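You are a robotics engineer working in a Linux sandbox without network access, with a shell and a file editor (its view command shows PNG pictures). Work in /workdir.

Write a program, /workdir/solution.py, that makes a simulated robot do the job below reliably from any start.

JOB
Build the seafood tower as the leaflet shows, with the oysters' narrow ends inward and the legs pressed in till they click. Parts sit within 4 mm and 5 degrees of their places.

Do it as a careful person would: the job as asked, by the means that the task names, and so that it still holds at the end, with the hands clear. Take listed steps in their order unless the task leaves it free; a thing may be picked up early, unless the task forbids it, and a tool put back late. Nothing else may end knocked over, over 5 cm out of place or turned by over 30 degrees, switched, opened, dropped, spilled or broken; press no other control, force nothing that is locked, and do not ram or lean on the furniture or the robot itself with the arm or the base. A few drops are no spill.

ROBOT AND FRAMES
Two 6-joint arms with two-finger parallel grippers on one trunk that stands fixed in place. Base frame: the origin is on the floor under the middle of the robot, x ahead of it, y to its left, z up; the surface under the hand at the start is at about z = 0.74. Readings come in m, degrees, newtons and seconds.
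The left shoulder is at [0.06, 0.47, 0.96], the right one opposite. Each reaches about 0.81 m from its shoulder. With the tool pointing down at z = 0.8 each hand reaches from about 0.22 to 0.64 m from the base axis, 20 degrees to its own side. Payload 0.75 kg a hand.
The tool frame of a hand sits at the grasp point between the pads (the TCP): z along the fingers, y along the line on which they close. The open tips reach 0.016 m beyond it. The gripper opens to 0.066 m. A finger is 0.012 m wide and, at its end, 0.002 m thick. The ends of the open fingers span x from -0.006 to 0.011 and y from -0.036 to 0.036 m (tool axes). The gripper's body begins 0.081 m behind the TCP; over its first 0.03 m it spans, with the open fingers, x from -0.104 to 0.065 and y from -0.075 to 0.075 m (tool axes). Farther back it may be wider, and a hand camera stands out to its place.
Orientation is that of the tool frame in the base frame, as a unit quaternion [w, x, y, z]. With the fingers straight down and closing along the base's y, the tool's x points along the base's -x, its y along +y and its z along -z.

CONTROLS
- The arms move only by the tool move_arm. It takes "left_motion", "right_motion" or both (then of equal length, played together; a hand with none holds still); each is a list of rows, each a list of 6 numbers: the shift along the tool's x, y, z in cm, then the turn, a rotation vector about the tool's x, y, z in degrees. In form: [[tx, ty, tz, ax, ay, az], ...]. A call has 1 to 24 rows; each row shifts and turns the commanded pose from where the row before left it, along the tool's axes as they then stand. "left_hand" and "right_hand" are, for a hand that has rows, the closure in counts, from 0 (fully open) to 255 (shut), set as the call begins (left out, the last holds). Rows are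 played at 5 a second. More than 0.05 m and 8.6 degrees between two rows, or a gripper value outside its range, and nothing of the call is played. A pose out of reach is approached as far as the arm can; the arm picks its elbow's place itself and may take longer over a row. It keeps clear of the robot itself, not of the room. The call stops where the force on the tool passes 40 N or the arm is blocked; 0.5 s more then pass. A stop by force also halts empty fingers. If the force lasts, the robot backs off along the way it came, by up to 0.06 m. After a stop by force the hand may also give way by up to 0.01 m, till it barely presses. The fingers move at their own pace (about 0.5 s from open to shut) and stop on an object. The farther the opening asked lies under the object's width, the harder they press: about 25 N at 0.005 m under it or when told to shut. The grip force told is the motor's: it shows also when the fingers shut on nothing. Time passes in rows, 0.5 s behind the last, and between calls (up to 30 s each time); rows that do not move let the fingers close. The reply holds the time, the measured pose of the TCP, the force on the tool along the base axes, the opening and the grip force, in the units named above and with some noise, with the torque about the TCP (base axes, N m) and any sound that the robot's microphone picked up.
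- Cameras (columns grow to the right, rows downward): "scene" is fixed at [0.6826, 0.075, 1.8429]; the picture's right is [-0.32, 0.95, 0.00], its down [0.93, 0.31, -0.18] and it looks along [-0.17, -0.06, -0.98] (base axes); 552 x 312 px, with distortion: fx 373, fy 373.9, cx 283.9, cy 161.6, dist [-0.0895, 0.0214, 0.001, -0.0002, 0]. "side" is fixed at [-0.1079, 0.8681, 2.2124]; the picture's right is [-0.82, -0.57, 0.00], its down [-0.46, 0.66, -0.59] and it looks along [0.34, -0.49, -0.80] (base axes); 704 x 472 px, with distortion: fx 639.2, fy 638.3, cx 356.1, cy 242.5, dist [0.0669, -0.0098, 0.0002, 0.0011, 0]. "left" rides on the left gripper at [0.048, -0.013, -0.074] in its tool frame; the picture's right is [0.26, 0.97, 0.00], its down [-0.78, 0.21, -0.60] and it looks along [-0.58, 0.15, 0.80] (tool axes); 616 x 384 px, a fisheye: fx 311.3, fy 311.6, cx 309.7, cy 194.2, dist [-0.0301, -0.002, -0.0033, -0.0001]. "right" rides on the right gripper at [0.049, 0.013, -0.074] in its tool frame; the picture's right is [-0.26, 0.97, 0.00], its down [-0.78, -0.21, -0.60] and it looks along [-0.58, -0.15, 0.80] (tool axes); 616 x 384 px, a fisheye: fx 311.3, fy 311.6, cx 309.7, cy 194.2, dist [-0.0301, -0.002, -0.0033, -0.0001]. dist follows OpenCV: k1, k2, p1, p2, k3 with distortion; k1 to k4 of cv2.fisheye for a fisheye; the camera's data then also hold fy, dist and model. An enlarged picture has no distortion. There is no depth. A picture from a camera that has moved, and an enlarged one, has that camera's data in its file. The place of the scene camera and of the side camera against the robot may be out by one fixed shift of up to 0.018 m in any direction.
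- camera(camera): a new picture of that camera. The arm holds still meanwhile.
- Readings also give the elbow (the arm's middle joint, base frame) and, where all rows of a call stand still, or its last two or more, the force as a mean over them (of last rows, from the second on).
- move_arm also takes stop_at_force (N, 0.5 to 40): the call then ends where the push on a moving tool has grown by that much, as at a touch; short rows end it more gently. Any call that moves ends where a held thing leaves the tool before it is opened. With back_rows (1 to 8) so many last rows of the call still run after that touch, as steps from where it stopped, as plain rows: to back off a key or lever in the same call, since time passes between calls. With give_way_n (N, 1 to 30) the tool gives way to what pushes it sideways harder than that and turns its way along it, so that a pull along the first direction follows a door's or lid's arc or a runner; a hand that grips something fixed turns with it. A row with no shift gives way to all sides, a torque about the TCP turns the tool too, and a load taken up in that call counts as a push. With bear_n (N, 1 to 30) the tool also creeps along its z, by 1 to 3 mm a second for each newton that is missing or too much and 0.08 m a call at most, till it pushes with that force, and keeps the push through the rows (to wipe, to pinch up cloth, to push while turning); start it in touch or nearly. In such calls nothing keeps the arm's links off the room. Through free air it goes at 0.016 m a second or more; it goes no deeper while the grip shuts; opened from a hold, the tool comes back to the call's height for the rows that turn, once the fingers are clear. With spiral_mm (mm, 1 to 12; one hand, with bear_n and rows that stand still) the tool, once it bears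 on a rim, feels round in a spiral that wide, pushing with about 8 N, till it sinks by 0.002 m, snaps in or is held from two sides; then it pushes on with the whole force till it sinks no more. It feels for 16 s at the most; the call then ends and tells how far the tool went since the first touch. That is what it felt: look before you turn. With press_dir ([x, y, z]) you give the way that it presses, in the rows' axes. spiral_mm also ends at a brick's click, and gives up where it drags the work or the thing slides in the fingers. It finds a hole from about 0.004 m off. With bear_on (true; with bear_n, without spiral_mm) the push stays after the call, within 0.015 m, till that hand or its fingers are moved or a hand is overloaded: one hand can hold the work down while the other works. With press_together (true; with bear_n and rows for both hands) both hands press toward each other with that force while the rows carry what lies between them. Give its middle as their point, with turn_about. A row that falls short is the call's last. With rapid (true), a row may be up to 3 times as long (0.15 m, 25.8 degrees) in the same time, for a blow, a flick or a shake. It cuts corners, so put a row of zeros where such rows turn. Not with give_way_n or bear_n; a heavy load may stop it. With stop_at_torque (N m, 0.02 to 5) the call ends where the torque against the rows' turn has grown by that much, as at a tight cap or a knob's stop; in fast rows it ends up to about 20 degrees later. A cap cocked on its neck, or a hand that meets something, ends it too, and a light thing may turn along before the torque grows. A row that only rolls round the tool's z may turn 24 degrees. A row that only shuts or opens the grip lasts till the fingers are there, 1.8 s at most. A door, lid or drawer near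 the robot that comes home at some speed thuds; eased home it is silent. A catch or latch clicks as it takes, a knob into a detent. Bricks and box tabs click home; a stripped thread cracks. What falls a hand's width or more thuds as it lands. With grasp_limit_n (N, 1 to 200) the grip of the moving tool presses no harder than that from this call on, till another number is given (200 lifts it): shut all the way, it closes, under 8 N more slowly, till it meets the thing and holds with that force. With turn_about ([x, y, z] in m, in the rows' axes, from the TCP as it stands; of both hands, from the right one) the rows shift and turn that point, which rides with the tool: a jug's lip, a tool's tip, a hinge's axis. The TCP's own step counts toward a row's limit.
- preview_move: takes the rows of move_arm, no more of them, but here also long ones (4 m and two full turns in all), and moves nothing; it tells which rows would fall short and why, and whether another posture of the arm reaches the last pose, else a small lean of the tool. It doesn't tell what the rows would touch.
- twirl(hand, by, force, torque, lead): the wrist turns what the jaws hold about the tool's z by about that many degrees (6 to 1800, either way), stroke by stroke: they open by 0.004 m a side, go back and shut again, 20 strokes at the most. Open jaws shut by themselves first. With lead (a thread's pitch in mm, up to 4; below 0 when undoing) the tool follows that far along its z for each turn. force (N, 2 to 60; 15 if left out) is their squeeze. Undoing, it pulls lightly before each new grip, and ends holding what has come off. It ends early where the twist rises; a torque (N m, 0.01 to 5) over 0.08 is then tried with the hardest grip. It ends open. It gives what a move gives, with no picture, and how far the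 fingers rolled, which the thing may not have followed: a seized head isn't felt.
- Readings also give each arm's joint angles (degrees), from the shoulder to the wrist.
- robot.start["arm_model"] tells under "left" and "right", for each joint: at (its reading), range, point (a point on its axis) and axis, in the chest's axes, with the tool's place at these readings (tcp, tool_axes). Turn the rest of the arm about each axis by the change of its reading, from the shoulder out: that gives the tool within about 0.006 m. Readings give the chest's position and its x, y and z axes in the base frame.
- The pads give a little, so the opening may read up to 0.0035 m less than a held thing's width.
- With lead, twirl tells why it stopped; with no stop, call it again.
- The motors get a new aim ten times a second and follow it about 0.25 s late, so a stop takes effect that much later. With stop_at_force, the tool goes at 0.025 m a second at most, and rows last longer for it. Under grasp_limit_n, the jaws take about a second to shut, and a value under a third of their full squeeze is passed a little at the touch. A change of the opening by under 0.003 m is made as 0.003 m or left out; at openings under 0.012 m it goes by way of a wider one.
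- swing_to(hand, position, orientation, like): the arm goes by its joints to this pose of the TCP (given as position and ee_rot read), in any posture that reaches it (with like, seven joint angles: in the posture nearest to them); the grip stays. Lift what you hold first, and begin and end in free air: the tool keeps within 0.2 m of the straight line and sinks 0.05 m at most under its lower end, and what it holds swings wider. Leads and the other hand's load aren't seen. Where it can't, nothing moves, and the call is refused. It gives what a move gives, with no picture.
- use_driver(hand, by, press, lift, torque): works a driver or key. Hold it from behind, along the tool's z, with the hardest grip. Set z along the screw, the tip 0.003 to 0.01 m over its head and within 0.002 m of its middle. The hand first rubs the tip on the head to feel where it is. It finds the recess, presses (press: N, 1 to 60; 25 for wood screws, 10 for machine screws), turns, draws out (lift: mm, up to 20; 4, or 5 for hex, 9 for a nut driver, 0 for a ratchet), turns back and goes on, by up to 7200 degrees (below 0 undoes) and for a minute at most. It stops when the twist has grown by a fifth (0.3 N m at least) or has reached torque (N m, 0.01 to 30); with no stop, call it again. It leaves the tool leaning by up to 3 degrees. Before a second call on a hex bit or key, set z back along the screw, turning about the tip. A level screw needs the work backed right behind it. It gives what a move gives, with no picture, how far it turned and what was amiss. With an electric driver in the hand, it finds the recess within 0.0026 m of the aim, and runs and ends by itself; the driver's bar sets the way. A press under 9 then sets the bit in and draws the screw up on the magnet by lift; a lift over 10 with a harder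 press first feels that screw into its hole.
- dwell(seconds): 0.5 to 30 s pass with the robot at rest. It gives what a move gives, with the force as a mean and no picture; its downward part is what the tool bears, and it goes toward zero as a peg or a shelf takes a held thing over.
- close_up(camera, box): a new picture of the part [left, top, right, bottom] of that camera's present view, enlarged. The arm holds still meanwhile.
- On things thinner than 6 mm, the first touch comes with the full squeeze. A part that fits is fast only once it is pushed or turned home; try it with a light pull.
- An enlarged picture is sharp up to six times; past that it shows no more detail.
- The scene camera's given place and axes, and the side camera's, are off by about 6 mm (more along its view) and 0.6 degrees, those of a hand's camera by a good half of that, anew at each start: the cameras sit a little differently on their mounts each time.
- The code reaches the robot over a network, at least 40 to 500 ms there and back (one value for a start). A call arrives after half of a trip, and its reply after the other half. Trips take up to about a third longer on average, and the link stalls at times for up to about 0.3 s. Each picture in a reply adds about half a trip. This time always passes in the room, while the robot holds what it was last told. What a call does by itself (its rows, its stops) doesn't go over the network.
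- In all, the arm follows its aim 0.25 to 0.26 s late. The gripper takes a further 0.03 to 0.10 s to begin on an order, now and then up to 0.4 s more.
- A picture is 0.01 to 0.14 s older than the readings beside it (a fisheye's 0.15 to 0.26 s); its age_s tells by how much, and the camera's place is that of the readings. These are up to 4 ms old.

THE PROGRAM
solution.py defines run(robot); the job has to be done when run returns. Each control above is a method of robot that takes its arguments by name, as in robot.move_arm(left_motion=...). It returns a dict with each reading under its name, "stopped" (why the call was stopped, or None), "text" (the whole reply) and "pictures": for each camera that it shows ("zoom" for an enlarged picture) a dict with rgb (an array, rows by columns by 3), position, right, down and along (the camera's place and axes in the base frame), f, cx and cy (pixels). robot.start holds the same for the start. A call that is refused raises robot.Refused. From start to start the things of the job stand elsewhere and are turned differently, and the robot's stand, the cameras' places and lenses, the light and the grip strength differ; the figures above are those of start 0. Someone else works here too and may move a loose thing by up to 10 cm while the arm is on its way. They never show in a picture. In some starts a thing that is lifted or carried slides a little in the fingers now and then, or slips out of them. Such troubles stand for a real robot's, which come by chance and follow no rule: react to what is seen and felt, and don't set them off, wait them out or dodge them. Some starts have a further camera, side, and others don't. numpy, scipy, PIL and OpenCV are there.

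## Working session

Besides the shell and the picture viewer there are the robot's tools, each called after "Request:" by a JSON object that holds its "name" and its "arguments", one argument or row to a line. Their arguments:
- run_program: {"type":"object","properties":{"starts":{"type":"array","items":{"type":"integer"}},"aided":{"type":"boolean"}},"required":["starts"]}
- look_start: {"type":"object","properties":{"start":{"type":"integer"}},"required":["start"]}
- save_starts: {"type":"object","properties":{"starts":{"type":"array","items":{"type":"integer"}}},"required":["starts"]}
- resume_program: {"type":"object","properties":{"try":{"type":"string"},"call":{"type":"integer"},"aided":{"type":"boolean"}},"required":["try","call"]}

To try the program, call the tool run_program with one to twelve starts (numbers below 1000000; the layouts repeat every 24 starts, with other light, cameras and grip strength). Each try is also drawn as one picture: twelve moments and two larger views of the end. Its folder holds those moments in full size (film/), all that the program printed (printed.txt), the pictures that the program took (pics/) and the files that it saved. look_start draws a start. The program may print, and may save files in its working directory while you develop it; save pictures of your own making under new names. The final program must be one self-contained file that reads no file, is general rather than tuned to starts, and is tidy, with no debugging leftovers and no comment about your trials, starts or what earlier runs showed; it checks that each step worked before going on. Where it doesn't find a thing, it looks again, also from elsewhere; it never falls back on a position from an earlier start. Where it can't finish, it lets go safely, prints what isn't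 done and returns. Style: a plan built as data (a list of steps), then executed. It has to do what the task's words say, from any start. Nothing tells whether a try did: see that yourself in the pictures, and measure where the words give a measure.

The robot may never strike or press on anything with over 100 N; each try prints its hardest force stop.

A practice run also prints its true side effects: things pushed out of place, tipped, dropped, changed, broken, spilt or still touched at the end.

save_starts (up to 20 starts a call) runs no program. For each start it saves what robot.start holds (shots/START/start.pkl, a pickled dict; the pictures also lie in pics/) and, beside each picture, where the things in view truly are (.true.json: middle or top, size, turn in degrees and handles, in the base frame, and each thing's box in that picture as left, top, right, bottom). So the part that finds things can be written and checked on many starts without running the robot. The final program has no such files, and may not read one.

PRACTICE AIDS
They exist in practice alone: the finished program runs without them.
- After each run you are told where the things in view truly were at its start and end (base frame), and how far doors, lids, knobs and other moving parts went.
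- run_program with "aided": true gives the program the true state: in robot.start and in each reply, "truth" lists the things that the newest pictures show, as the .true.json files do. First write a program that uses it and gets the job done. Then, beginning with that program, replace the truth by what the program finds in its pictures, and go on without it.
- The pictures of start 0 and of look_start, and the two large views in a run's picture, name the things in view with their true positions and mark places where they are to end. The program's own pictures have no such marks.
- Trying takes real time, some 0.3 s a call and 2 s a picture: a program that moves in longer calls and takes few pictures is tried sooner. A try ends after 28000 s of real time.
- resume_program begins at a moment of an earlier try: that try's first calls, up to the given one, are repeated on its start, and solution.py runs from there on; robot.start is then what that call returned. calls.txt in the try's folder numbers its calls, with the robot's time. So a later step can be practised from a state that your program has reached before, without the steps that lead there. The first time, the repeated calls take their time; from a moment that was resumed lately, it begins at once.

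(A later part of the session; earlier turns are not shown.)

```bash
cd /workdir/dev; cat src/p4_arm.py src/p5_room.py
```

```text
# ---------------------------------------------------------------- arms

OPENING = 0.066
TOUCH = 5
GIVE_PER_TORQUE = np.array([0.25, 0.25, 0.25, 0.5, 0.5, 0.5]) * DEG
FINGER = np.array([(-3.5, -0.5, 17), (9.5, -0.5, 17), (-3.5, 2.5, 17), (9.5, 2.5, 17),
                   (-24, -0.5, -52), (30, -0.5, -52), (-24, 25, -52), (30, 25, -52)]) * MM


def friction_lags(angles):
    """How far friction keeps each joint's reading off its command, while it turns down and while it turns up.
    The shoulder's grows with the weight that it bears."""
    lever = UPPER_ARM * np.sin(angles[1] + ELBOW_OFFSET) + 0.6 * FOREARM * np.sin(angles[1] + angles[2])
    return np.array([[0.23, 3.9 * lever - 0.25, 0.35, 0.15, 0.2, 0.27],
                     [-0.23, 1.3 * lever - 0.85, -0.35, -0.15, -0.1, -0.27]]) * DEG


def fingers(gap, corners=FINGER):
    return [(corners + [0, gap / 2, 0]) * [1, side, 1] for side in (1, -1)]


def finger_outline(gap):
    edges = [((3.9, 0, 15.8), (-0.4, 0, 15.8), (0, 0, 1), 6), ((-2.1, 0, 13.8), (-8, 0, -24.2), (-1, 0, 0), 14),
             ((9.1, 0.8, 13.7), (15.65, 10.25, -14.2), (0.7, 0.7, 0), 14)]
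    return [Line("dark", *(np.array([start, end]) * MM + [0, gap / 2, 0]) * [1, side, 1],
                 np.multiply(out, [1, side, 1]), count) for start, end, out, count in edges for side in (1, -1)]


class Arm:
    """One arm, moved in true poses: it undoes the errors of its readings and its joints' friction."""

    def __init__(self, robot, hand):
        self.robot, self.hand = robot, hand
        self.offsets, self.shift = np.zeros(6), np.zeros(3)
        self.sounds = ""
        self.hear(robot.start)
        self.command = self.angles - friction_lags(self.angles).mean(0)
        self.balance = white_balance(robot.start["pictures"][hand]["rgb"])
        self.told_mount = inverse(self.reading) @ View(robot.start["pictures"][hand], self.balance).frame
        self.mount = self.told_mount
        self.parked = False

    def hear(self, reply):
        w, x, y, z = reply[f"{self.hand}_ee_rot"]
        self.reading = pose(reply[f"{self.hand}_position"], Rotation.from_quat([x, y, z, w]).as_matrix())
        self.gap, self.force = reply[f"{self.hand}_finger_gap"], np.array(reply[f"{self.hand}_force"])
        self.sounds += str(reply.get("heard", ""))

    @property
    def angles(self):
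        return joints_for(self.hand, self.reading)

    @property
    def frame(self):
        return self.tool_at(self.angles)

    def tool_at(self, angles):
        return shifted(forward(self.hand, angles + self.offsets), self.shift)

    def joints(self, tools):
        tools = np.array(tools)
        tools[..., :3, 3] -= self.shift
        return joints_for(self.hand, tools) - self.offsets

    def reaches(self, tools):
        joints = self.joints(tools)
        return ((joints > JOINT_LOW) & (joints < JOINT_HIGH)).all(-1)

    def within_reach(self, tool):
        """The pose, drawn level toward the shoulder if it lies too far out."""
        wrist = wrist_of(tool) - self.shift - SHOULDER[self.hand]
        excess = np.hypot(*wrist[:2]) - np.sqrt(max(LONGEST_REACH ** 2 - wrist[2] ** 2, 0.01))
        return shifted(tool, -max(excess, 0) * unit(wrist * [1, 1, 0]))

    def within_limits(self, tool):
        """The pose, also tipped as far as the joints need."""
        return self.tool_at(np.clip(self.joints(self.within_reach(tool)), JOINT_LOW + DEG, JOINT_HIGH - DEG))

    def route(self, *tools, start=None, step=0.04):
        """Poses from where the hand is through the given ones: straight, or by the joints if the wrist can't."""
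        poses = [self.frame if start is None else start]
        for tool in tools:
            way = glide(poses[-1], tool, step)
            joints = self.joints(poses[-1:] + way)
            wrist = joints[1:-1, 3:]
            if (wrist < JOINT_LOW[3:]).any() or (wrist > JOINT_HIGH[3:]).any() or np.abs(np.diff(joints, axis=0)).max() > 2:
                change = joints[-1] - joints[0]
                count = int(np.hypot(np.linalg.norm(change[:3]) * 0.5 / step, np.linalg.norm(change[3:]) / (7 * DEG))) + 1
                way = [self.tool_at(joints[0] + share * change) for share in eased(count)]
            poses += way
        return poses[1:]

    def slopes(self, angles):
        """How the grasp point moves with each joint."""
        tips = [self.tool_at(angles + 1e-5 * axis)[:3, 3] for axis in np.eye(7, 6)]
        return (np.array(tips[:6]) - tips[6]).T / 1e-5

    def send(self, rows, gap=None, **options):
        """Plays rows. Tells whether the robot's own body was in the way."""
        if gap is not None:
            options[f"{self.hand}_hand"] = int(np.clip(round(255 * (1 - gap / OPENING)), 0, 255))
        reply = self.robot.move_arm(**{f"{self.hand}_motion": np.array(rows, float).tolist()}, **options)
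        self.hear(reply)
        self.parked = False
        if reply["stopped"]:
            self.command = self.angles
            raise Trouble(f"the {self.hand} arm {reply['stopped']}")
        return "meet the robot's body" in reply["text"]

    def rows_to(self, command):
        step = inverse(forward(self.hand, self.command)) @ forward(self.hand, command)
        parts = int(max(np.linalg.norm(step[:3, 3]) / 0.049, np.linalg.norm(turn_of(step[:3, :3])) / 0.148)) + 1
        turn, self.command = turn_of(step[:3, :3]) / parts, command
        return [np.r_[spin(-turn * i) @ step[:3, 3] / parts * 100, turn / DEG] for i in range(parts)]

    def follow(self, aims, trust=1.0, push=0.0):
        """Goes through joint angles. Each joint's command leads by its friction, and by its share of a push
        straight down. Without a push the lead is taken back at the end, or the arm would creep on.
        Trust is the part of the miss at the end that is made up for in the next move, unless it bears on something."""
        now, rows = self.angles, []
        load = GIVE_PER_TORQUE * (self.slopes(now).T @ (-push * UP))
        for aim in aims:
            down, up = friction_lags(aim)
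            neutral = aim + load - (down + up) / 2
            rows += self.rows_to(neutral - (up - down) / 2 * np.tanh((aim - now) / (0.015 * DEG)))
            now = aim
        rows += [np.zeros(6)] if push else [np.zeros(6)] * 3 + self.rows_to(neutral)
        if any(self.send(chunk) for chunk in np.array_split(rows, (len(rows) + 23) // 24)):
            self.command = self.angles - friction_lags(self.angles).mean(0)
            if np.linalg.norm((self.frame - self.tool_at(now))[:3, 3]) > 4 * MM:
                raise Cramped(f"the {self.hand} arm would meet the robot's body")
        elif self.force[2] < TOUCH:
            self.command = self.command + trust * (self.angles - now)

    def go(self, *tools, step=0.04, trust=1.0):
        self.follow(self.joints(self.route(*map(self.within_reach, tools), step=step)), trust)

    def creep(self, tool):
        """A short step. Every move lands a little off by chance, so only half of its miss is trusted."""
        self.go(tool, trust=0.5)
        return self.frame[:3, 3] - tool[:3, 3]

    def settle(self, tool, within, tries, weights=(1, 1, 1)):
        """Creeps to a pose till the readings agree with it or the hand bears on something."""
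        for _ in range(tries):
            miss = np.linalg.norm(self.creep(tool) * weights)
            if not within < miss < 12 * MM or self.force[2] > TOUCH:
                break
        return miss  # dev

    def grip(self, gap, force=200):
        self.send(np.zeros((1, 6)), gap, grasp_limit_n=force)

    def clasp(self, force=200):
        """Shuts the fingers and waits till they stand still."""
        self.grip(0, force)
        for _ in range(3):
            before = self.gap
            self.send(np.zeros((1, 6)))
            if before - self.gap < 0.6 * MM:
                break

    def look(self):
        """A picture of the hand's camera, at its true place and without the fingers."""
        reply = self.robot.camera(camera=self.hand)
        self.sounds += str(reply.get("heard", ""))
        view = View(reply["pictures"][self.hand], self.balance)
        self.reading = view.frame @ inverse(self.told_mount)
        view.frame = self.frame @ self.mount
        view.number = self.robot.pictures  # dev
        return view.without([carry(self.frame, finger) for finger in fingers(self.gap)])

    def find_fingers(self, views):
        """Learns where the camera sits on the hand, from pictures of the open fingers."""
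        views = [view.seen_at(self.told_mount) for view in views]
        for view in views:
            view.clear = np.ones_like(view.clear)
        fit = Fit(views, finger_outline(self.gap), np.eye(4), (4, 4, 4, 0.05, 0.05, 0.05), 9 * MM)
        note("fingers", self.hand, fit.frame[:3, 3] / MM, fit.share)  # dev
        if fit.good(0.35):
            self.mount = inverse(fit.frame) @ self.told_mount
        return fit.good(0.35)

    def calibrate(self, sightings, target):
        """Learns the readings' errors from (reading, pose of the target in the camera's frame) pairs."""
        marks = oval(0, 0, 20, 100, count=4)
        likely = np.r_[np.array([2, 0.7, 0.7, 4, 4, 4]) * DEG, np.array([20, 20, 6]) * MM, [0.3 * DEG] * 3]
        joints = [joints_for(self.hand, reading) for reading, _ in sightings]

        def misses(x):
            mount = pose(rotation=spin(x[9:])) @ self.mount
            gaps = [carry(shifted(forward(self.hand, angles + x[:6]), x[6:9]) @ mount @ seen, marks) - carry(target, marks)
                    for angles, (_, seen) in zip(joints, sightings)]
            return np.r_[np.ravel(gaps) / (0.7 * MM), x / likely]

        result = least_squares(misses, np.zeros(12), x_scale=likely)
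        self.offsets, self.shift = result.x[:6], result.x[6:9]
        note("calibration", self.hand, self.offsets / DEG, self.shift / MM, result.x[9:] / DEG, np.abs(result.fun[:-12]).reshape(-1, 12).max(1) * .7)  # dev
        return pose(rotation=spin(result.x[9:])) @ self.mount


# ---------------------------------------------------------------- planning

TABLE = 0.74
CELL = 2 * MM
MAP_CORNER, MAP_SHAPE = np.array([-0.1, -0.95]), (950, 600)


def box_surface(low, high, spacing=14):
    lines = [np.linspace(a, b, int((b - a) / spacing) + 2) for a, b in zip(low, high)]
    points = np.stack(np.meshgrid(*lines), -1).reshape(-1, 3)
    return points[((points == low) | (points == high)).any(1)] * MM


# The rail, the large camera, the wrist and the small camera, each with some room to spare.
HAND_BODY = np.vstack([box_surface((-25, -79, -108), (26, 79, -72), 17), box_surface((-112, -29, -143), (-56, 29, -90), 19),
                       box_surface((-38, -38, -235), (38, 38, -112), 20)]
                      + [unit(box_surface((-1, -1, -1), (1, 1, 1), 2)) * 0.016 + (0.051, y, -0.08) for y in (-0.013, 0.013)])
FINGER_SURFACE = np.array([(FINGER[a] * (1 - s) + FINGER[b] * s) * (1 - t) + (FINGER[a + 4] * (1 - s) + FINGER[b + 4] * s) * t
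                           for a, b in ((0, 1), (2, 3)) for s in np.linspace(0, 1, 4)
                           for t in (0, 0.07, 0.15, 0.25, 0.37, 0.5, 0.65, 0.82, 1)]) - 1 * MM * UP


@cache
def hand_points(gap):
    return np.vstack([HAND_BODY, *fingers(gap, FINGER_SURFACE)])


def cells_of(points):
    return np.clip(((points[..., :2] - MAP_CORNER) / CELL).round().astype(np.int32), 0, np.array(MAP_SHAPE[::-1]) - 1)


def disc(radius):
    return cv2.getStructuringElement(cv2.MORPH_ELLIPSE, (2 * round(radius / CELL) + 1,) * 2)


class Room:
    """How high things stand on the table: pared down a little, as they are, with some room round them and
    with much. The robot's trunk begins at front; the arms keep clear of it by themselves on their way."""

    def __init__(self, groups, front):
        tight = np.full(MAP_SHAPE, TABLE, np.float32)
        for bodies in groups:
            heights = np.zeros(MAP_SHAPE, np.float32)
            for body in bodies:
                cv2.fillConvexPoly(heights, cv2.convexHull(cells_of(body)), body[:, 2].max())
            tight = np.maximum(tight, heights)
        self.tight = tight
        self.maps = [cv2.erode(tight, disc(2 * MM)) - 2 * MM, tight] + [cv2.dilate(tight, disc(r * MM)) for r in (4, 12)]
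        for heights in self.maps[:2]:
            cv2.rectangle(heights, *cells_of(np.array([(-1, -0.2), (front, 0.2)])).tolist(), 2, -1)

    def clearances(self, tools, points):
        """For each map and each pose, how far the pose's points stay above things."""
        tools = np.asarray(tools, np.float32)
        x, y, z = np.moveaxis(tools[..., :3, :] @ np.c_[points, np.ones(len(points))].T.astype(np.float32), -2, 0)
        column, row = (((v - np.float32(corner - CELL / 2)) / np.float32(CELL)).astype(np.int32)
                       for v, corner in zip((x, y), MAP_CORNER))
        cells = row * MAP_SHAPE[1] + column
        return np.array([(z - heights.take(cells, mode="clip")).min(-1) for heights in self.maps])


PITCHES = np.r_[np.arange(0, 30, 5), np.arange(30, 56, 2.5)]
PICK_PLAY, RELEASE_PLAY = 15 * MM, 7 * MM
HOP_COST = 70
LEANS = [(0, 0), (0, 3), (0, -3), (0, 6), (0, -6), (3, 0), (-3, 0), (3, 3), (3, -3), (-3, 3), (-3, -3)]


@cache
def grasps_of(kind):
    """Tool poses in the frame of a part, how awkward each is, and the width that each closes on.
    A leg is only taken so that the camera sees its foot."""
    grasps, costs, widths = [], [], []
    for twist, grip, width, cost in kind.holds:
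        for pitch in PITCHES if kind is LEG else np.r_[PITCHES, -PITCHES[1:13]]:
            for roll in (0, -5, 5, -10, 10) if kind.period == 2 * np.pi and not cost else (0,):
                rotation = downward(twist * DEG, pitch * DEG, roll * DEG)
                steep = max(abs(pitch) - 25, 0) * MM * (kind is OYSTER)
                rise = (abs(np.sin(roll * DEG)) * width / 3 + 0.016 * (np.cos(pitch * DEG) - 1)
                        + 0.006 * abs(np.sin(pitch * DEG)) + 0.3 * steep)
                inward = -0.6 * steep * unit(rotation[:, 2] * [1, 1, 0])
                grasps.append(pose(grip + rise * UP + inward - 3 * MM * rotation[:, 0], rotation))
                costs.append(cost + 0.02 * pitch ** 2 + 0.3 * abs(pitch) + 12 * max(pitch - 45, 0)
                             + 0.45 * roll ** 2 + 1.5 * abs(roll))
                widths.append(width)
    return np.array(grasps), np.array(costs), np.array(widths)


def awkwardness(arm, room, tools, gap, grazing=np.inf):
    """What it costs to have the hand at these poses: infinite where it can't be. A nearly straight elbow
    is imprecise. Grazing is the cost of just touching something."""
    costs = np.full(len(tools), np.inf)
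    joints = arm.joints(tools) / DEG
    spare = np.minimum(joints - JOINT_LOW / DEG, JOINT_HIGH / DEG - joints).min(1)
    able = np.flatnonzero(spare > 1.5)
    touching = room.clearances(tools[able], hand_points(round(min(gap, OPENING), 3))) < 0
    costs[able] = (np.maximum(12 - spare[able], 0) + 0.04 * np.maximum(50 - joints[able, 2], 0) ** 2
                   + np.where(touching.T, [np.inf, grazing, 25, 6], 0).sum(1))
    return costs


class Planner:
    """The cheapest way of a part to one of its goals. Where no one grasp serves at both ends, the way leads
    over resting places, at which either hand takes the part anew. Grasps like those tried before cost more."""

    def __init__(self, arms, room, kind, goals, rests, tried=()):
        self.arms, self.room, self.kind, self.goals, self.rests = arms, room, kind, np.array(goals), np.array(rests)
        self.grasps, strain, self.widths = grasps_of(kind)
        self.strain = np.tile(strain, (len(arms), 1))
        for arm, grasp in tried:
            self.strain[arms.index(arm)] += 30 * (turn_between(self.grasps, grasp) < 9 * DEG)

    def costs_at(self, frames, play):
        """For each pose of the part, the cost of each grasp of each arm."""
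        costs = np.zeros((len(frames), len(self.arms), len(self.grasps))) + self.strain / 2
        for i, frame in enumerate(frames):
            for j, arm in enumerate(self.arms):
                for width in set(self.widths):
                    some = self.widths == width
                    costs[i, j, some] += awkwardness(arm, self.room, frame @ self.grasps[some], width + play)
        return costs.reshape(len(frames), -1)

    @cached_property
    def direct(self):
        return self.costs_at(self.goals, RELEASE_PLAY).min(0)

    @cached_property
    def relayed(self):
        """The cost of going on from each grasp, and from each resting place."""
        resting, onward = self.costs_at(self.rests, PICK_PLAY), self.direct
        for _ in range(2):
            further = HOP_COST + (resting + onward).min(1)
            onward = np.minimum(self.direct, (resting + further[:, None]).min(0))
        return onward, np.minimum(further, 20 * HOP_COST)

    def grasp_at(self, start):
        """The arm, grasp and width with which to take the part up."""
        taking = self.costs_at([start], PICK_PLAY)[0]
        costs = taking + self.direct
        if costs.min() > HOP_COST and self.kind is not LEG:
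            costs = taking + self.relayed[0]
        if np.isinf(costs.min()):
            raise Trouble(f"there is no way to move the {self.kind.name}")
        hand, choice = divmod(costs.argmin(), len(self.grasps))
        note("plan", self.kind.name, self.arms[hand].hand, round(np.arcsin(self.grasps[choice][2, 0]) / DEG), round(np.arcsin(self.grasps[choice][2, 1]) / DEG), taking[costs.argmin()], costs.min())  # dev
        return self.arms[hand], self.grasps[choice], self.widths[choice]

    def stop_for(self, arm, held, final=True):
        """Where to put down a part that sits so in the hand, and whether that is a goal. The part may lean
        a little there, unless it has a mate."""
        leans = LEANS[:1] if self.kind.depth else LEANS
        grasp = inverse(held)
        turns = np.array([pose(rotation=spin(grasp[:3, :2] @ lean * DEG)) @ grasp for lean in leans])

        def best(stops, onward):
            tools = (stops[:, None] @ turns).reshape(-1, 4, 4)
            costs = awkwardness(arm, self.room, pose(2 * MM * UP) @ tools, arm.gap + RELEASE_PLAY, 45)
            turn = turn_between(tools, arm.frame)
            costs += 3 * turn + 8 * (turn > 9 * DEG) + (onward[:, None] + 3 * np.abs(leans).sum(1)).ravel()
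            return costs.min(), tools[costs.argmin()] @ held

        cost, target = best(self.goals, np.zeros(len(self.goals))) if final else (np.inf, None)
        if np.isinf(cost) or (cost > HOP_COST + 20 and not self.kind.depth):
            other_cost, other = best(self.rests, self.relayed[1] * final)
            if other_cost < cost:
                note("hop", False, other_cost, other[:3, 3])  # dev
                return other, False
        if np.isinf(cost):
            raise Trouble(f"there is nowhere to put the {self.kind.name}")
        note("hop", True, cost)  # dev
        return target, True

    def righting(self, start):
        """The arm, grasp and width with which to take up a part that lies wrong, and the pose in which to let go
        of it, so that it topples the right way up. A small tilt and a short fall are best."""
        taking = self.costs_at([start], PICK_PLAY)[0]
        ways = []
        for way in np.flatnonzero(np.isfinite(taking)):
            grasp = self.grasps[way % len(self.grasps)]
            for pitch in np.arange(-80, 101, 5) * DEG:
                rotation = downward(0, pitch)
                up = rotation @ grasp[:3, :3].T @ self.kind.up
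                under = -(carry(inverse(grasp), self.kind.solids[0]) @ rotation[2]).min()
                height = max(under + 3 * MM, 7 * MM - (hand_points(OPENING) @ rotation[2]).min())
                tilt = np.arccos(min(up[2], 1)) / DEG
                if tilt < 72:
                    cost = taking[way] / 2 + 0.02 * max(tilt - TILT, 0) ** 2 + FALL * (height - under) / MM + 0.1 * tilt
                    ways.append((cost, way, pose([10 * MM * up[0], 0, height], rotation)))
        best = np.inf, None, None
        for cost, way, release in sorted(ways, key=lambda way: way[0]):
            if cost < best[0]:
                tools = self.rests @ release
                costs = cost + awkwardness(self.arms[way // len(self.grasps)], self.room, tools, OPENING)
                best = min(best, (costs.min(), way, tools[costs.argmin()]), key=lambda way: way[0])
        if np.isinf(best[0]):
            raise Trouble(f"there is no way to turn the {self.kind.name}")
        hand, choice = divmod(best[1], len(self.grasps))
        note("plan", "right", self.kind.name, self.arms[hand].hand, round(np.arcsin(self.grasps[choice][2, 0]) / DEG), np.arctan2(-best[2][2, 0], -best[2][2, 2]) / DEG, "tilt", np.arccos(min(1, (best[2][:3, :3] @ self.grasps[choice][:3, :3].T @ self.kind.up)[2])) / DEG, best[2][:3, 3] / MM, taking[best[1]], best[0])  # dev
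        return self.arms[hand], self.grasps[choice], self.widths[choice], best[2]
TILT, FALL = 15, 1.0
```

```bash
cd /workdir/dev; cat src/p6_job.py
```

```text
# ---------------------------------------------------------------- the scene

class Thing:
    """A part, with its pose on whatever carries it: another part, a hand, or (None) the table."""

    def __init__(self, kind, frame, carrier=None):
        self.kind, self.step = kind, None
        self.taken_from, self.gripped, self.located = frame, 0.0, False
        self.put(frame, carrier)

    def put(self, frame, carrier):
        self.carrier, self.local = carrier, inverse(carrier.frame) @ frame if carrier else frame

    @property
    def frame(self):
        return self.carrier.frame @ self.local if self.carrier else self.local

    @property
    def held(self):
        return isinstance(self.carrier, Arm)

    @property
    def slipped(self):
        return self.carrier.gap < 0.55 * self.gripped

    def bodies(self):
        return [carry(self.frame, body) for body in self.kind.solids]


# Likely errors of a pose: mm along and degrees about its axes.
ROUGH = (20, 20, 20, 5, 5, 5)
FOUND = (6, 6, 2.5, 1.5, 1.5, 10)
LYING = (6, 6, 2.5, 1, 1, 10)
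TIPPED = (6, 6, 3, 8, 8, 10)
STANDING = (3, 3, 2, 0.5, 0.5, 1)
UPRIGHT = (8, 8, 0.7, 0.01, 0.01, 0.01)
WOBBLY = (0.5, 0.5, 1.5, 3, 3, 0.01)
HELD = (3, 3, 3, 5, 5, 5)
HELD_ROD = (1.5, 1.5, 2, 4, 4, 0.01)
BED_HEIGHT = {PLATTER: 20 * MM, DISH: 10.5 * MM}
BED_RADIUS = {PLATTER: 141 * MM, DISH: 84 * MM}
TRAY, TALLEST = TABLE + 3 * MM, 0.15
STAND_FRONT, STAND_TOP, TRUNK_FRONT = 0.197, 0.785, 0.142
AROUND = oval(0, 0, 0, 10, count=6)
# Points to look at, ahead of the platter and to the hand's side, and the spin of the hand for each.
SWEEP = [[(-0.06, 0.32, 0), (0.1, 0.32, 0)], [(0, 0.42, 70), (0.2, 0.3, -45)], [(-0.1, 0.24, -60), (0.1, 0.24, -90)],
         [(0.18, 0.42, 20), (-0.1, 0.42, 30)], [(0, 0.05, 0), (0, 0.3, 120)], [(0.05, 0.55, 0)]]


class Scene:
    """Knows what stands where, takes the hands about among it, and looks."""

    def __init__(self, robot, counts):
        self.robot, self.counts = robot, counts
        self.arms = [Arm(robot, hand) for hand in ("right", "left")]
        self.things, self.platter, self.surveyed = [], None, False
        self.bare = np.zeros(MAP_SHAPE, bool)
        self.caution = 0.0

    def of_kind(self, kind):
        return [thing for thing in self.things if thing.kind is kind]

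    def load_of(self, arm):
        return next((thing for thing in self.things if thing.carrier is arm), None)

    def lacking(self):
        return [kind for kind, count in self.counts.items() if len(self.of_kind(kind)) < count]

    def nearest_arm(self, frame):
        return min(self.arms, key=lambda arm: np.linalg.norm(frame[:3, 3] - SHOULDER[arm.hand]) + bool(self.load_of(arm)))

    def room(self, without=None):
        """The room, between the robot's stand and the leaning leaflet. Till the survey ends, all may be tall."""
        x, y = self.platter.frame[:2, 3]
        groups = [thing.bodies() for thing in self.things if thing is not without and not thing.held]
        slab = np.array([(0, -1, 0), (2, -1, 0), (2, 0, 0), (0, 0, 0)])
        groups.append([slab + [x + 0.23 + 0.018 * i, y + 0.2, TABLE + 0.05 * (i + 1)] for i in range(6)])
        over_stand = pose((0.25, 0, 0.78), downward(0))
        margin = self.caution + max(0.25 - forward(arm.hand, arm.joints(over_stand))[0, 3] for arm in self.arms)
        groups.append([slab * [-1, 2, 1] + [STAND_FRONT + margin, 1, STAND_TOP + self.caution]])
        if not self.surveyed:
            groups.append([slab * 3 + [-1, 1, TABLE + TALLEST]])
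        return Room(groups, TRUNK_FRONT + margin)

    def floors(self):
        """What a part may lie on, the highest first, with the height of each."""
        dishes = sorted(self.of_kind(DISH) + [self.platter], key=lambda dish: -dish.frame[2, 3])
        return [(dish, dish.frame[2, 3] + BED_HEIGHT[dish.kind]) for dish in dishes if not dish.held] + [(None, TRAY)]

    def floor_under(self, frame):
        return next(floor for floor, height in self.floors() if floor is None or (
            apart(floor.frame, frame) < BED_RADIUS[floor.kind] and frame[2, 3] > height - 12 * MM))

    def rests(self, room, thing):
        """Where a thing can wait for another grasp: at its own place, or on bare table that suits both arms."""
        bare = cv2.morphologyEx(self.bare.astype(np.uint8), cv2.MORPH_CLOSE, disc(4 * MM)) * (room.tight < TABLE + MM)
        spare = cv2.distanceTransform(bare, cv2.DIST_L2, 5)[::3, ::3] * CELL - thing.kind.radius
        rows, columns = np.nonzero(spare > 5 * MM)
        spots = np.c_[np.c_[columns, rows] * 3 * CELL + MAP_CORNER, np.full(len(rows), TABLE)]
        reach = np.max([np.linalg.norm(spots - shoulder, axis=1) for shoulder in SHOULDER.values()], 0)
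        own = thing.taken_from if thing.held else thing.frame
        chosen = [own[:3, 3]] * bool(thing.kind.depth or not len(spots) or self.floor_under(own) is None)
        for spot in [] if thing.kind.depth else spots[np.argsort(reach + 6 * np.maximum(18 * MM - spare[rows, columns], 0))]:
            if len(chosen) < 7 and all(np.linalg.norm(spot - other) > 0.025 for other in chosen):
                chosen.append(spot)
        return [pose(spot, rot_z(yaw)) for spot in chosen for yaw in (ROUND[::4] if thing.kind in (POT, LEMON) else ROUND)]

    # ------------------------------------------------------------ moving

    def travel(self, arm, tool, gap=None):
        """Takes a hand to a pose, once the other hand is out of the way."""
        for other in self.arms:
            if other is not arm:
                self.park(other)
        self.cross(arm, arm.within_reach(tool), gap)

    def park(self, arm):
        if not arm.parked:
            self.cross(arm, pose((0.33, 0.44 * SIDE[arm.hand], 0.99 + 0.03 * bool(self.load_of(arm))), downward(0)))
            arm.parked = True

    def cross(self, arm, tool, gap=None):
        """Goes up, across and down, as low as is safe."""
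        room, start, load = self.room(), arm.frame, self.load_of(arm)
        points = hand_points(round(max(arm.gap, gap or 0), 3))
        if load:
            points = np.vstack([points] + [carry(load.local, body) for body in load.kind.solids])
        for clearance in (25 * MM, 8 * MM):
            for height in np.arange(min(start[2, 3], tool[2, 3]), 1.2, 0.01):
                over = [arm.within_limits(raised(end, max(height - end[2, 3], 0))) for end in (start, tool)]
                across = np.array([over[0]] + arm.route(*over, start=over[0], step=0.015))
                if arm.reaches(across[1:]).all() and room.clearances(across, points)[3].min() > clearance:
                    corners = [over[0]] * bool(height > start[2, 3]) + [over[1]] * bool(height > tool[2, 3])
                    arm.go(*corners, tool)
                    if gap and abs(gap - arm.gap) > 2 * MM:
                        arm.grip(gap)
                    return
        raise Trouble(f"no free way for the {arm.hand} hand")

    # ------------------------------------------------------------ looking

    def look_at(self, arm, point, distance, spin=0, lean=0, tip=20, unhidden=False):
        """Looks at a point from the free pose that comes nearest to the given spin and lean of the hand, if asked
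        with nothing in the line of sight. The hand is tipped so that the camera looks more nearly straight down."""
        aim = unit(np.array([-0.4, 0.1 * SIDE[arm.hand], 0.9]))
        heading, room = bearing(arm.hand, point), self.room()
        line = arm.mount[:3, 3] + np.arange(0, distance - 0.035, 0.008)[:, None] * aim
        options = [(s, t) for s in range(-165, 166, 15) for t in range(-30, 51, 5)]
        options.sort(key=lambda option: abs(option[0] - spin) + 2.5 * abs(option[1] - lean))
        for extra, strict in [(0, True)] * unhidden + [(extra, False) for extra in (0, 0.05, 0.1, 0.2)]:
            for s, t in options:
                rotation = downward(heading, t * DEG) @ rot_z(s * DEG) @ rot_y(tip * DEG)
                tool = pose(point - rotation @ (aim * (distance + extra) + arm.mount[:3, 3]), rotation)
                if (arm.reaches(tool) and room.clearances(tool, hand_points(OPENING)).min() > 15 * MM
                        and not (strict and min(room.clearances(shifted(tool, side), line)[3] for side in AROUND) < 0)):
                    self.travel(arm, tool)
                    return arm.look()
        raise Trouble("no place to look from")

    def measure(self, view, thing, slack, reach=6 * MM, guess=None, hidden=(), outline=None):
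        """Fits a thing to a view, leaving out what may stand in front of it."""
        guess, outline = thing.frame if guess is None else guess, outline or thing.kind.outline
        level = guess[2, 3] + outline[0].points[0, 2] + 12 * MM
        hidden = [*hidden] + [body for other in self.things if other is not thing
                              for body in other.bodies() if body[:, 2].max() > level]
        hidden += [carry(guess, DISH.solids[1])] * (thing.kind is DISH)
        if thing.kind is LEG and slack in (FOUND, LYING, TIPPED):
            slack = UPRIGHT
        fit = Fit([view.without(hidden)], outline, guess, slack, reach, inverse(thing.local)[:3, 3] * thing.held)
        note_fit(view, hidden, thing.kind, guess, slack, reach, fit)  # dev
        return fit

    def find_platter(self, views):
        """The platter's pose in the view that shows it best, or None."""
        fits = [Fit([view], PLATTER.outline, guess, ROUGH, 12 * MM) for view in views
                for _, guess in search(view, PLATTER.face, np.array([0.45, 0, TABLE]), 0.45,
                                       np.arange(-60, 60, 4) * DEG, PLATTER.grain, 2)]
        best = max(fits, key=lambda fit: fit.matched * fit.share)
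        return best.frame if best.good(0.4, 80) else None

    def spot(self, view, kind, centre, half):
        """Notes the loose things of a kind that show round centre, the clearest first."""
        others = [body for thing in self.things if thing.kind is not kind or thing.step
                  for body in thing.bodies() if np.ptp(body[:, 0]) < 0.1]
        candidates = []
        for floor, height in self.floors()[0 if self.surveyed and not kind.depth else -1:]:
            middle = np.array([*(centre if floor is None else floor.frame[:3, 3])[:2], height])
            if np.abs(middle - centre)[:2].max() > half + 0.1:
                continue
            free = view.without([body for body in others if body[:, 2].max() > height])
            yaws = np.arange(-kind.period / 2, kind.period / 2, 6 * DEG) if kind.period else [0.0]
            for score, guess in search(free, kind.face, middle, half if floor is None else 0.15, yaws, kind.grain, 14):
                if score > 0.25 and (kind is DISH or self.floor_under(raised(guess, 0.02 * (floor is None))) is floor):
                    fit = Fit([free], kind.outline, guess, UPRIGHT if kind is LEG else FOUND, 2.5 * kind.grain + 2 * MM)
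                    candidates.append((fit.matched * fit.share, flat(*fit.frame[:2, 3], height, yaw_of(fit.frame)), floor, free))
        seen = []
        for _, frame, floor, free in sorted(candidates, key=lambda candidate: -candidate[0]):
            known = [thing for thing in self.of_kind(kind) if apart(thing.frame, frame) < 25 * MM]
            thing = known[0] if known else Thing(kind, frame, floor)
            if thing.step or thing in seen:
                continue
            fit = self.measure(free, thing, FOUND, 3 * MM, frame, [body for other in seen for body in other.bodies()])
            steep = unit(view.frame[:3, 3] - frame[:3, 3])[2] > 0.72
            if steep and fit.shown > (0.55 if floor else 0.75) and fit.good(kind.sure - 0.15 * bool(floor)):
                thing.put(levelled(fit.frame), floor)
                seen.append(thing)
                self.things += [thing] * (not known)

    def note_bare_table(self, view):
        """Marks where the table round the platter shows its own colour."""
        image, clear, points = view.on_plane(self.platter.frame[:3, 3], 0.32, CELL)
        blue = clear & is_colour(image, "counter")
        if blue.sum() > 500:
            red, yellow = tint(image)
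            blue &= np.hypot(red - np.median(red[blue]), yellow - np.median(yellow[blue])) < 0.15
            cells = cells_of(points[blue])
            self.bare[cells[:, 1], cells[:, 0]] = True

    def calibrate(self, arm):
        """Learns an arm's errors from pictures of the platter out of different postures."""
        centre = self.platter.frame[:3, 3]
        toward = (SHOULDER[arm.hand] - centre) * [1, 1, 0]
        point = centre + unit(toward) * max(np.linalg.norm(toward) - 0.58, 0.02)
        views, sightings = [], []
        for spin, lean, distance in [(0, 0, 0.32), (-80, 0, 0.26), (-15, 30, 0.3), (80, 0, 0.26), (20, -20, 0.26),
                                     (-45, 10, 0.3), (45, 10, 0.3), (0, 10, 0.36)]:
            view = self.look_at(arm, point, distance, spin, lean, tip=0)
            fit = Fit([view], PLATTER.outline, self.platter.frame, ROUGH, 10 * MM)
            if not fit.good(0.7, 100):
                guess = self.find_platter([view])
                if guess is None:
                    continue
                thirds = wrap(yaw_of(self.platter.frame) - yaw_of(guess)) / PLATTER.period
                if abs(thirds - round(thirds)) > 0.125:
                    continue
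                fit = Fit([view], PLATTER.outline, guess @ flat(0, 0, 0, PLATTER.period * round(thirds)), ROUGH, 4 * MM)
            note_fit(view, [], PLATTER, self.platter.frame, ROUGH, 10 * MM, fit)  # dev
            if fit.good(0.55, 100):
                views.append(view)
                sightings.append((arm.reading, inverse(view.frame) @ fit.frame))
                self.note_bare_table(view.seen_at(self.platter.frame @ inverse(sightings[-1][1])))
                arm.calibrate(sightings, self.platter.frame)
                if len(views) >= 5 and arm.find_fingers(views):
                    arm.mount = arm.calibrate(sightings, self.platter.frame)
                    return
        raise Trouble(f"the {arm.hand} hand's camera does not show the platter well")

    def survey(self, kinds):
        """Looks over the table till all parts of these kinds are found."""
        for arm, (x, y, spin) in [(arm, stop) for stops in SWEEP for arm in self.arms[::-1] for stop in stops]:
            wanted = [kind for kind in self.lacking() if kind in kinds]
            if not wanted:
                return
            point = self.platter.frame[:3, 3] + [x, y * SIDE[arm.hand], 0]
            view = self.look_at(arm, point, 0.33, spin * SIDE[arm.hand])
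            for kind in wanted:
                self.spot(view, kind, point, 0.25)
            note("survey", arm.hand, x, y, [kind.name for kind in self.lacking()])  # dev

    def get_ready(self):
        pictures = self.robot.start["pictures"]
        frame = self.find_platter([View(picture, white_balance(picture["rgb"])) for picture in pictures.values()])
        if frame is None:
            raise Trouble("the platter is not to be seen")
        self.platter = Thing(PLATTER, flat(*frame[:2, 3], TABLE, yaw_of(frame)))
        self.things.append(self.platter)
        for arm in self.arms:
            self.calibrate(arm)
        self.survey(self.lacking())
        self.surveyed = True

    def recheck(self, arm, thing, view=None):
        """Finds a thing anew from near by: in the given view if enough of it shows there, else from above.
        Gives the view. A slight tilt is taken for an error of sight."""
        reach = 12 * MM if thing.kind is LEG else 8 * MM
        fit = view and self.measure(view, thing, LYING, reach)
        if not view or (fit.shown < 0.6 and not (fit.shown > 0.4 and fit.good(0.8))):
            top = carry(thing.frame, thing.kind.face[0].points.mean(0))
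            view = self.look_at(arm, top, 0.14 if thing.kind is LEG else 0.16, unhidden=thing.kind is not LEG)
            fit = self.measure(view, thing, LYING, reach)
        if not fit.good(0.55, 12):
            self.lose(arm, thing, view)
            raise Trouble(f"the {thing.kind.name} was not where it had been")
        tipped = self.measure(view, thing, TIPPED, 3 * MM, fit.frame)
        thing.put(tipped.frame if tilt_of(tipped.frame) > 4.5 * DEG else levelled(fit.frame), thing.carrier)
        return view

    def lose(self, arm, thing, view=None):
        """Forgets a thing and looks for it: round the place where it was, then everywhere."""
        floor = self.floor_under(thing.frame)
        point = np.array([*thing.frame[:2, 3], floor.frame[2, 3] if floor else TABLE])
        self.things.remove(thing)
        if view:
            self.spot(view, thing.kind, point, 0.15)
        for spin in (0, 75, -75):
            if thing.kind in self.lacking():
                self.spot(self.look_at(arm, point, 0.27, spin, unhidden=True), thing.kind, point, 0.2)
        self.survey([thing.kind])

    def locate(self, arm, base, spin=0):
        """Finds the platter or the dish anew from above, even if it has been moved. Gives the view."""
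        for turn in (0, 70, -70):
            view = self.look_at(arm, base.frame[:3, 3], 0.3 if base is self.platter else 0.2, spin + turn)
            fit = self.measure(view, base, FOUND, 8 * MM)
            least = 60 if base is self.platter else 25
            if not fit.good(0.6, least):
                rim = base.kind.outline[len(base.kind.face):][:1]
                middle = search(view, rim, base.frame[:3, 3], 0.14, [0.0], base.kind.grain, 1)[0][1]
                fit = max((self.measure(view, base, FOUND, 8 * MM, middle @ flat(0, 0, 0, yaw_of(base.frame) + yaw))
                           for yaw in np.arange(-56, 57, 7) * DEG), key=lambda fit: fit.matched)
            if fit.good(0.5, least):
                base.put(levelled(fit.frame), base.carrier)
                return view.seen_at(base.frame @ inverse(fit.frame) @ view.frame)
        raise Trouble(f"the {base.kind.name} is not to be found")

    def sight(self, view, base):
        """Where the platter or the dish is for the hand that took this view. If too little of it shows,
        or it has just been located, that is where it was."""
        fit = self.measure(view, base, STANDING, 6 * MM)
        if fit.good(0.33, 15):
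            return fit.frame
        if fit.open < 40 or base.located:
            return base.frame
        self.locate(self.nearest_arm(base.frame), base)
        base.located = True
        raise Trouble(f"the {base.kind.name} did not show where it should")

    def feel(self, view, thing):
        """Learns how a thing sits in the hand. Tells whether it showed."""
        if thing.slipped:
            raise Trouble(f"the {thing.kind.name} has slipped out of the fingers")
        slack, outline = (HELD_ROD, LEG_FOOT) if thing.kind is LEG else (HELD, None)
        fit = self.measure(view, thing, slack, 8 * MM, outline=outline)
        if fit.open < 18:
            return False
        if not fit.good(0.55, 10):
            twists = np.arange(-45, 46, 15) if thing.kind.period == 2 * np.pi else [0]
            pivots = np.arange(-60, 61, 8) if thing.kind is LEG else (0, -12, 12, -25, 25)
            guesses = [raised(thing.carrier.frame @ pose(rotation=rot_y(pivot * DEG)) @ thing.local, -slid)
                       @ flat(0, 0, 0, twist * DEG) for slid in (0, 7 * MM) for pivot in pivots for twist in twists]
            other = max((self.measure(view, thing, slack, 6 * MM, guess, outline=outline) for guess in guesses),
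                        key=lambda fit: fit.matched)
            fit = other if other.matched > 1.25 * fit.matched and other.good(0.55, 18) else fit
        if fit.good(0.4, 10):
            note("held", (inverse(thing.frame) @ fit.frame)[:3, 3] / MM, turn_of((inverse(thing.frame) @ fit.frame)[:3, :3]) / DEG)  # dev
            thing.put(fit.frame, thing.carrier)
        return fit.good(0.4, 10)
```

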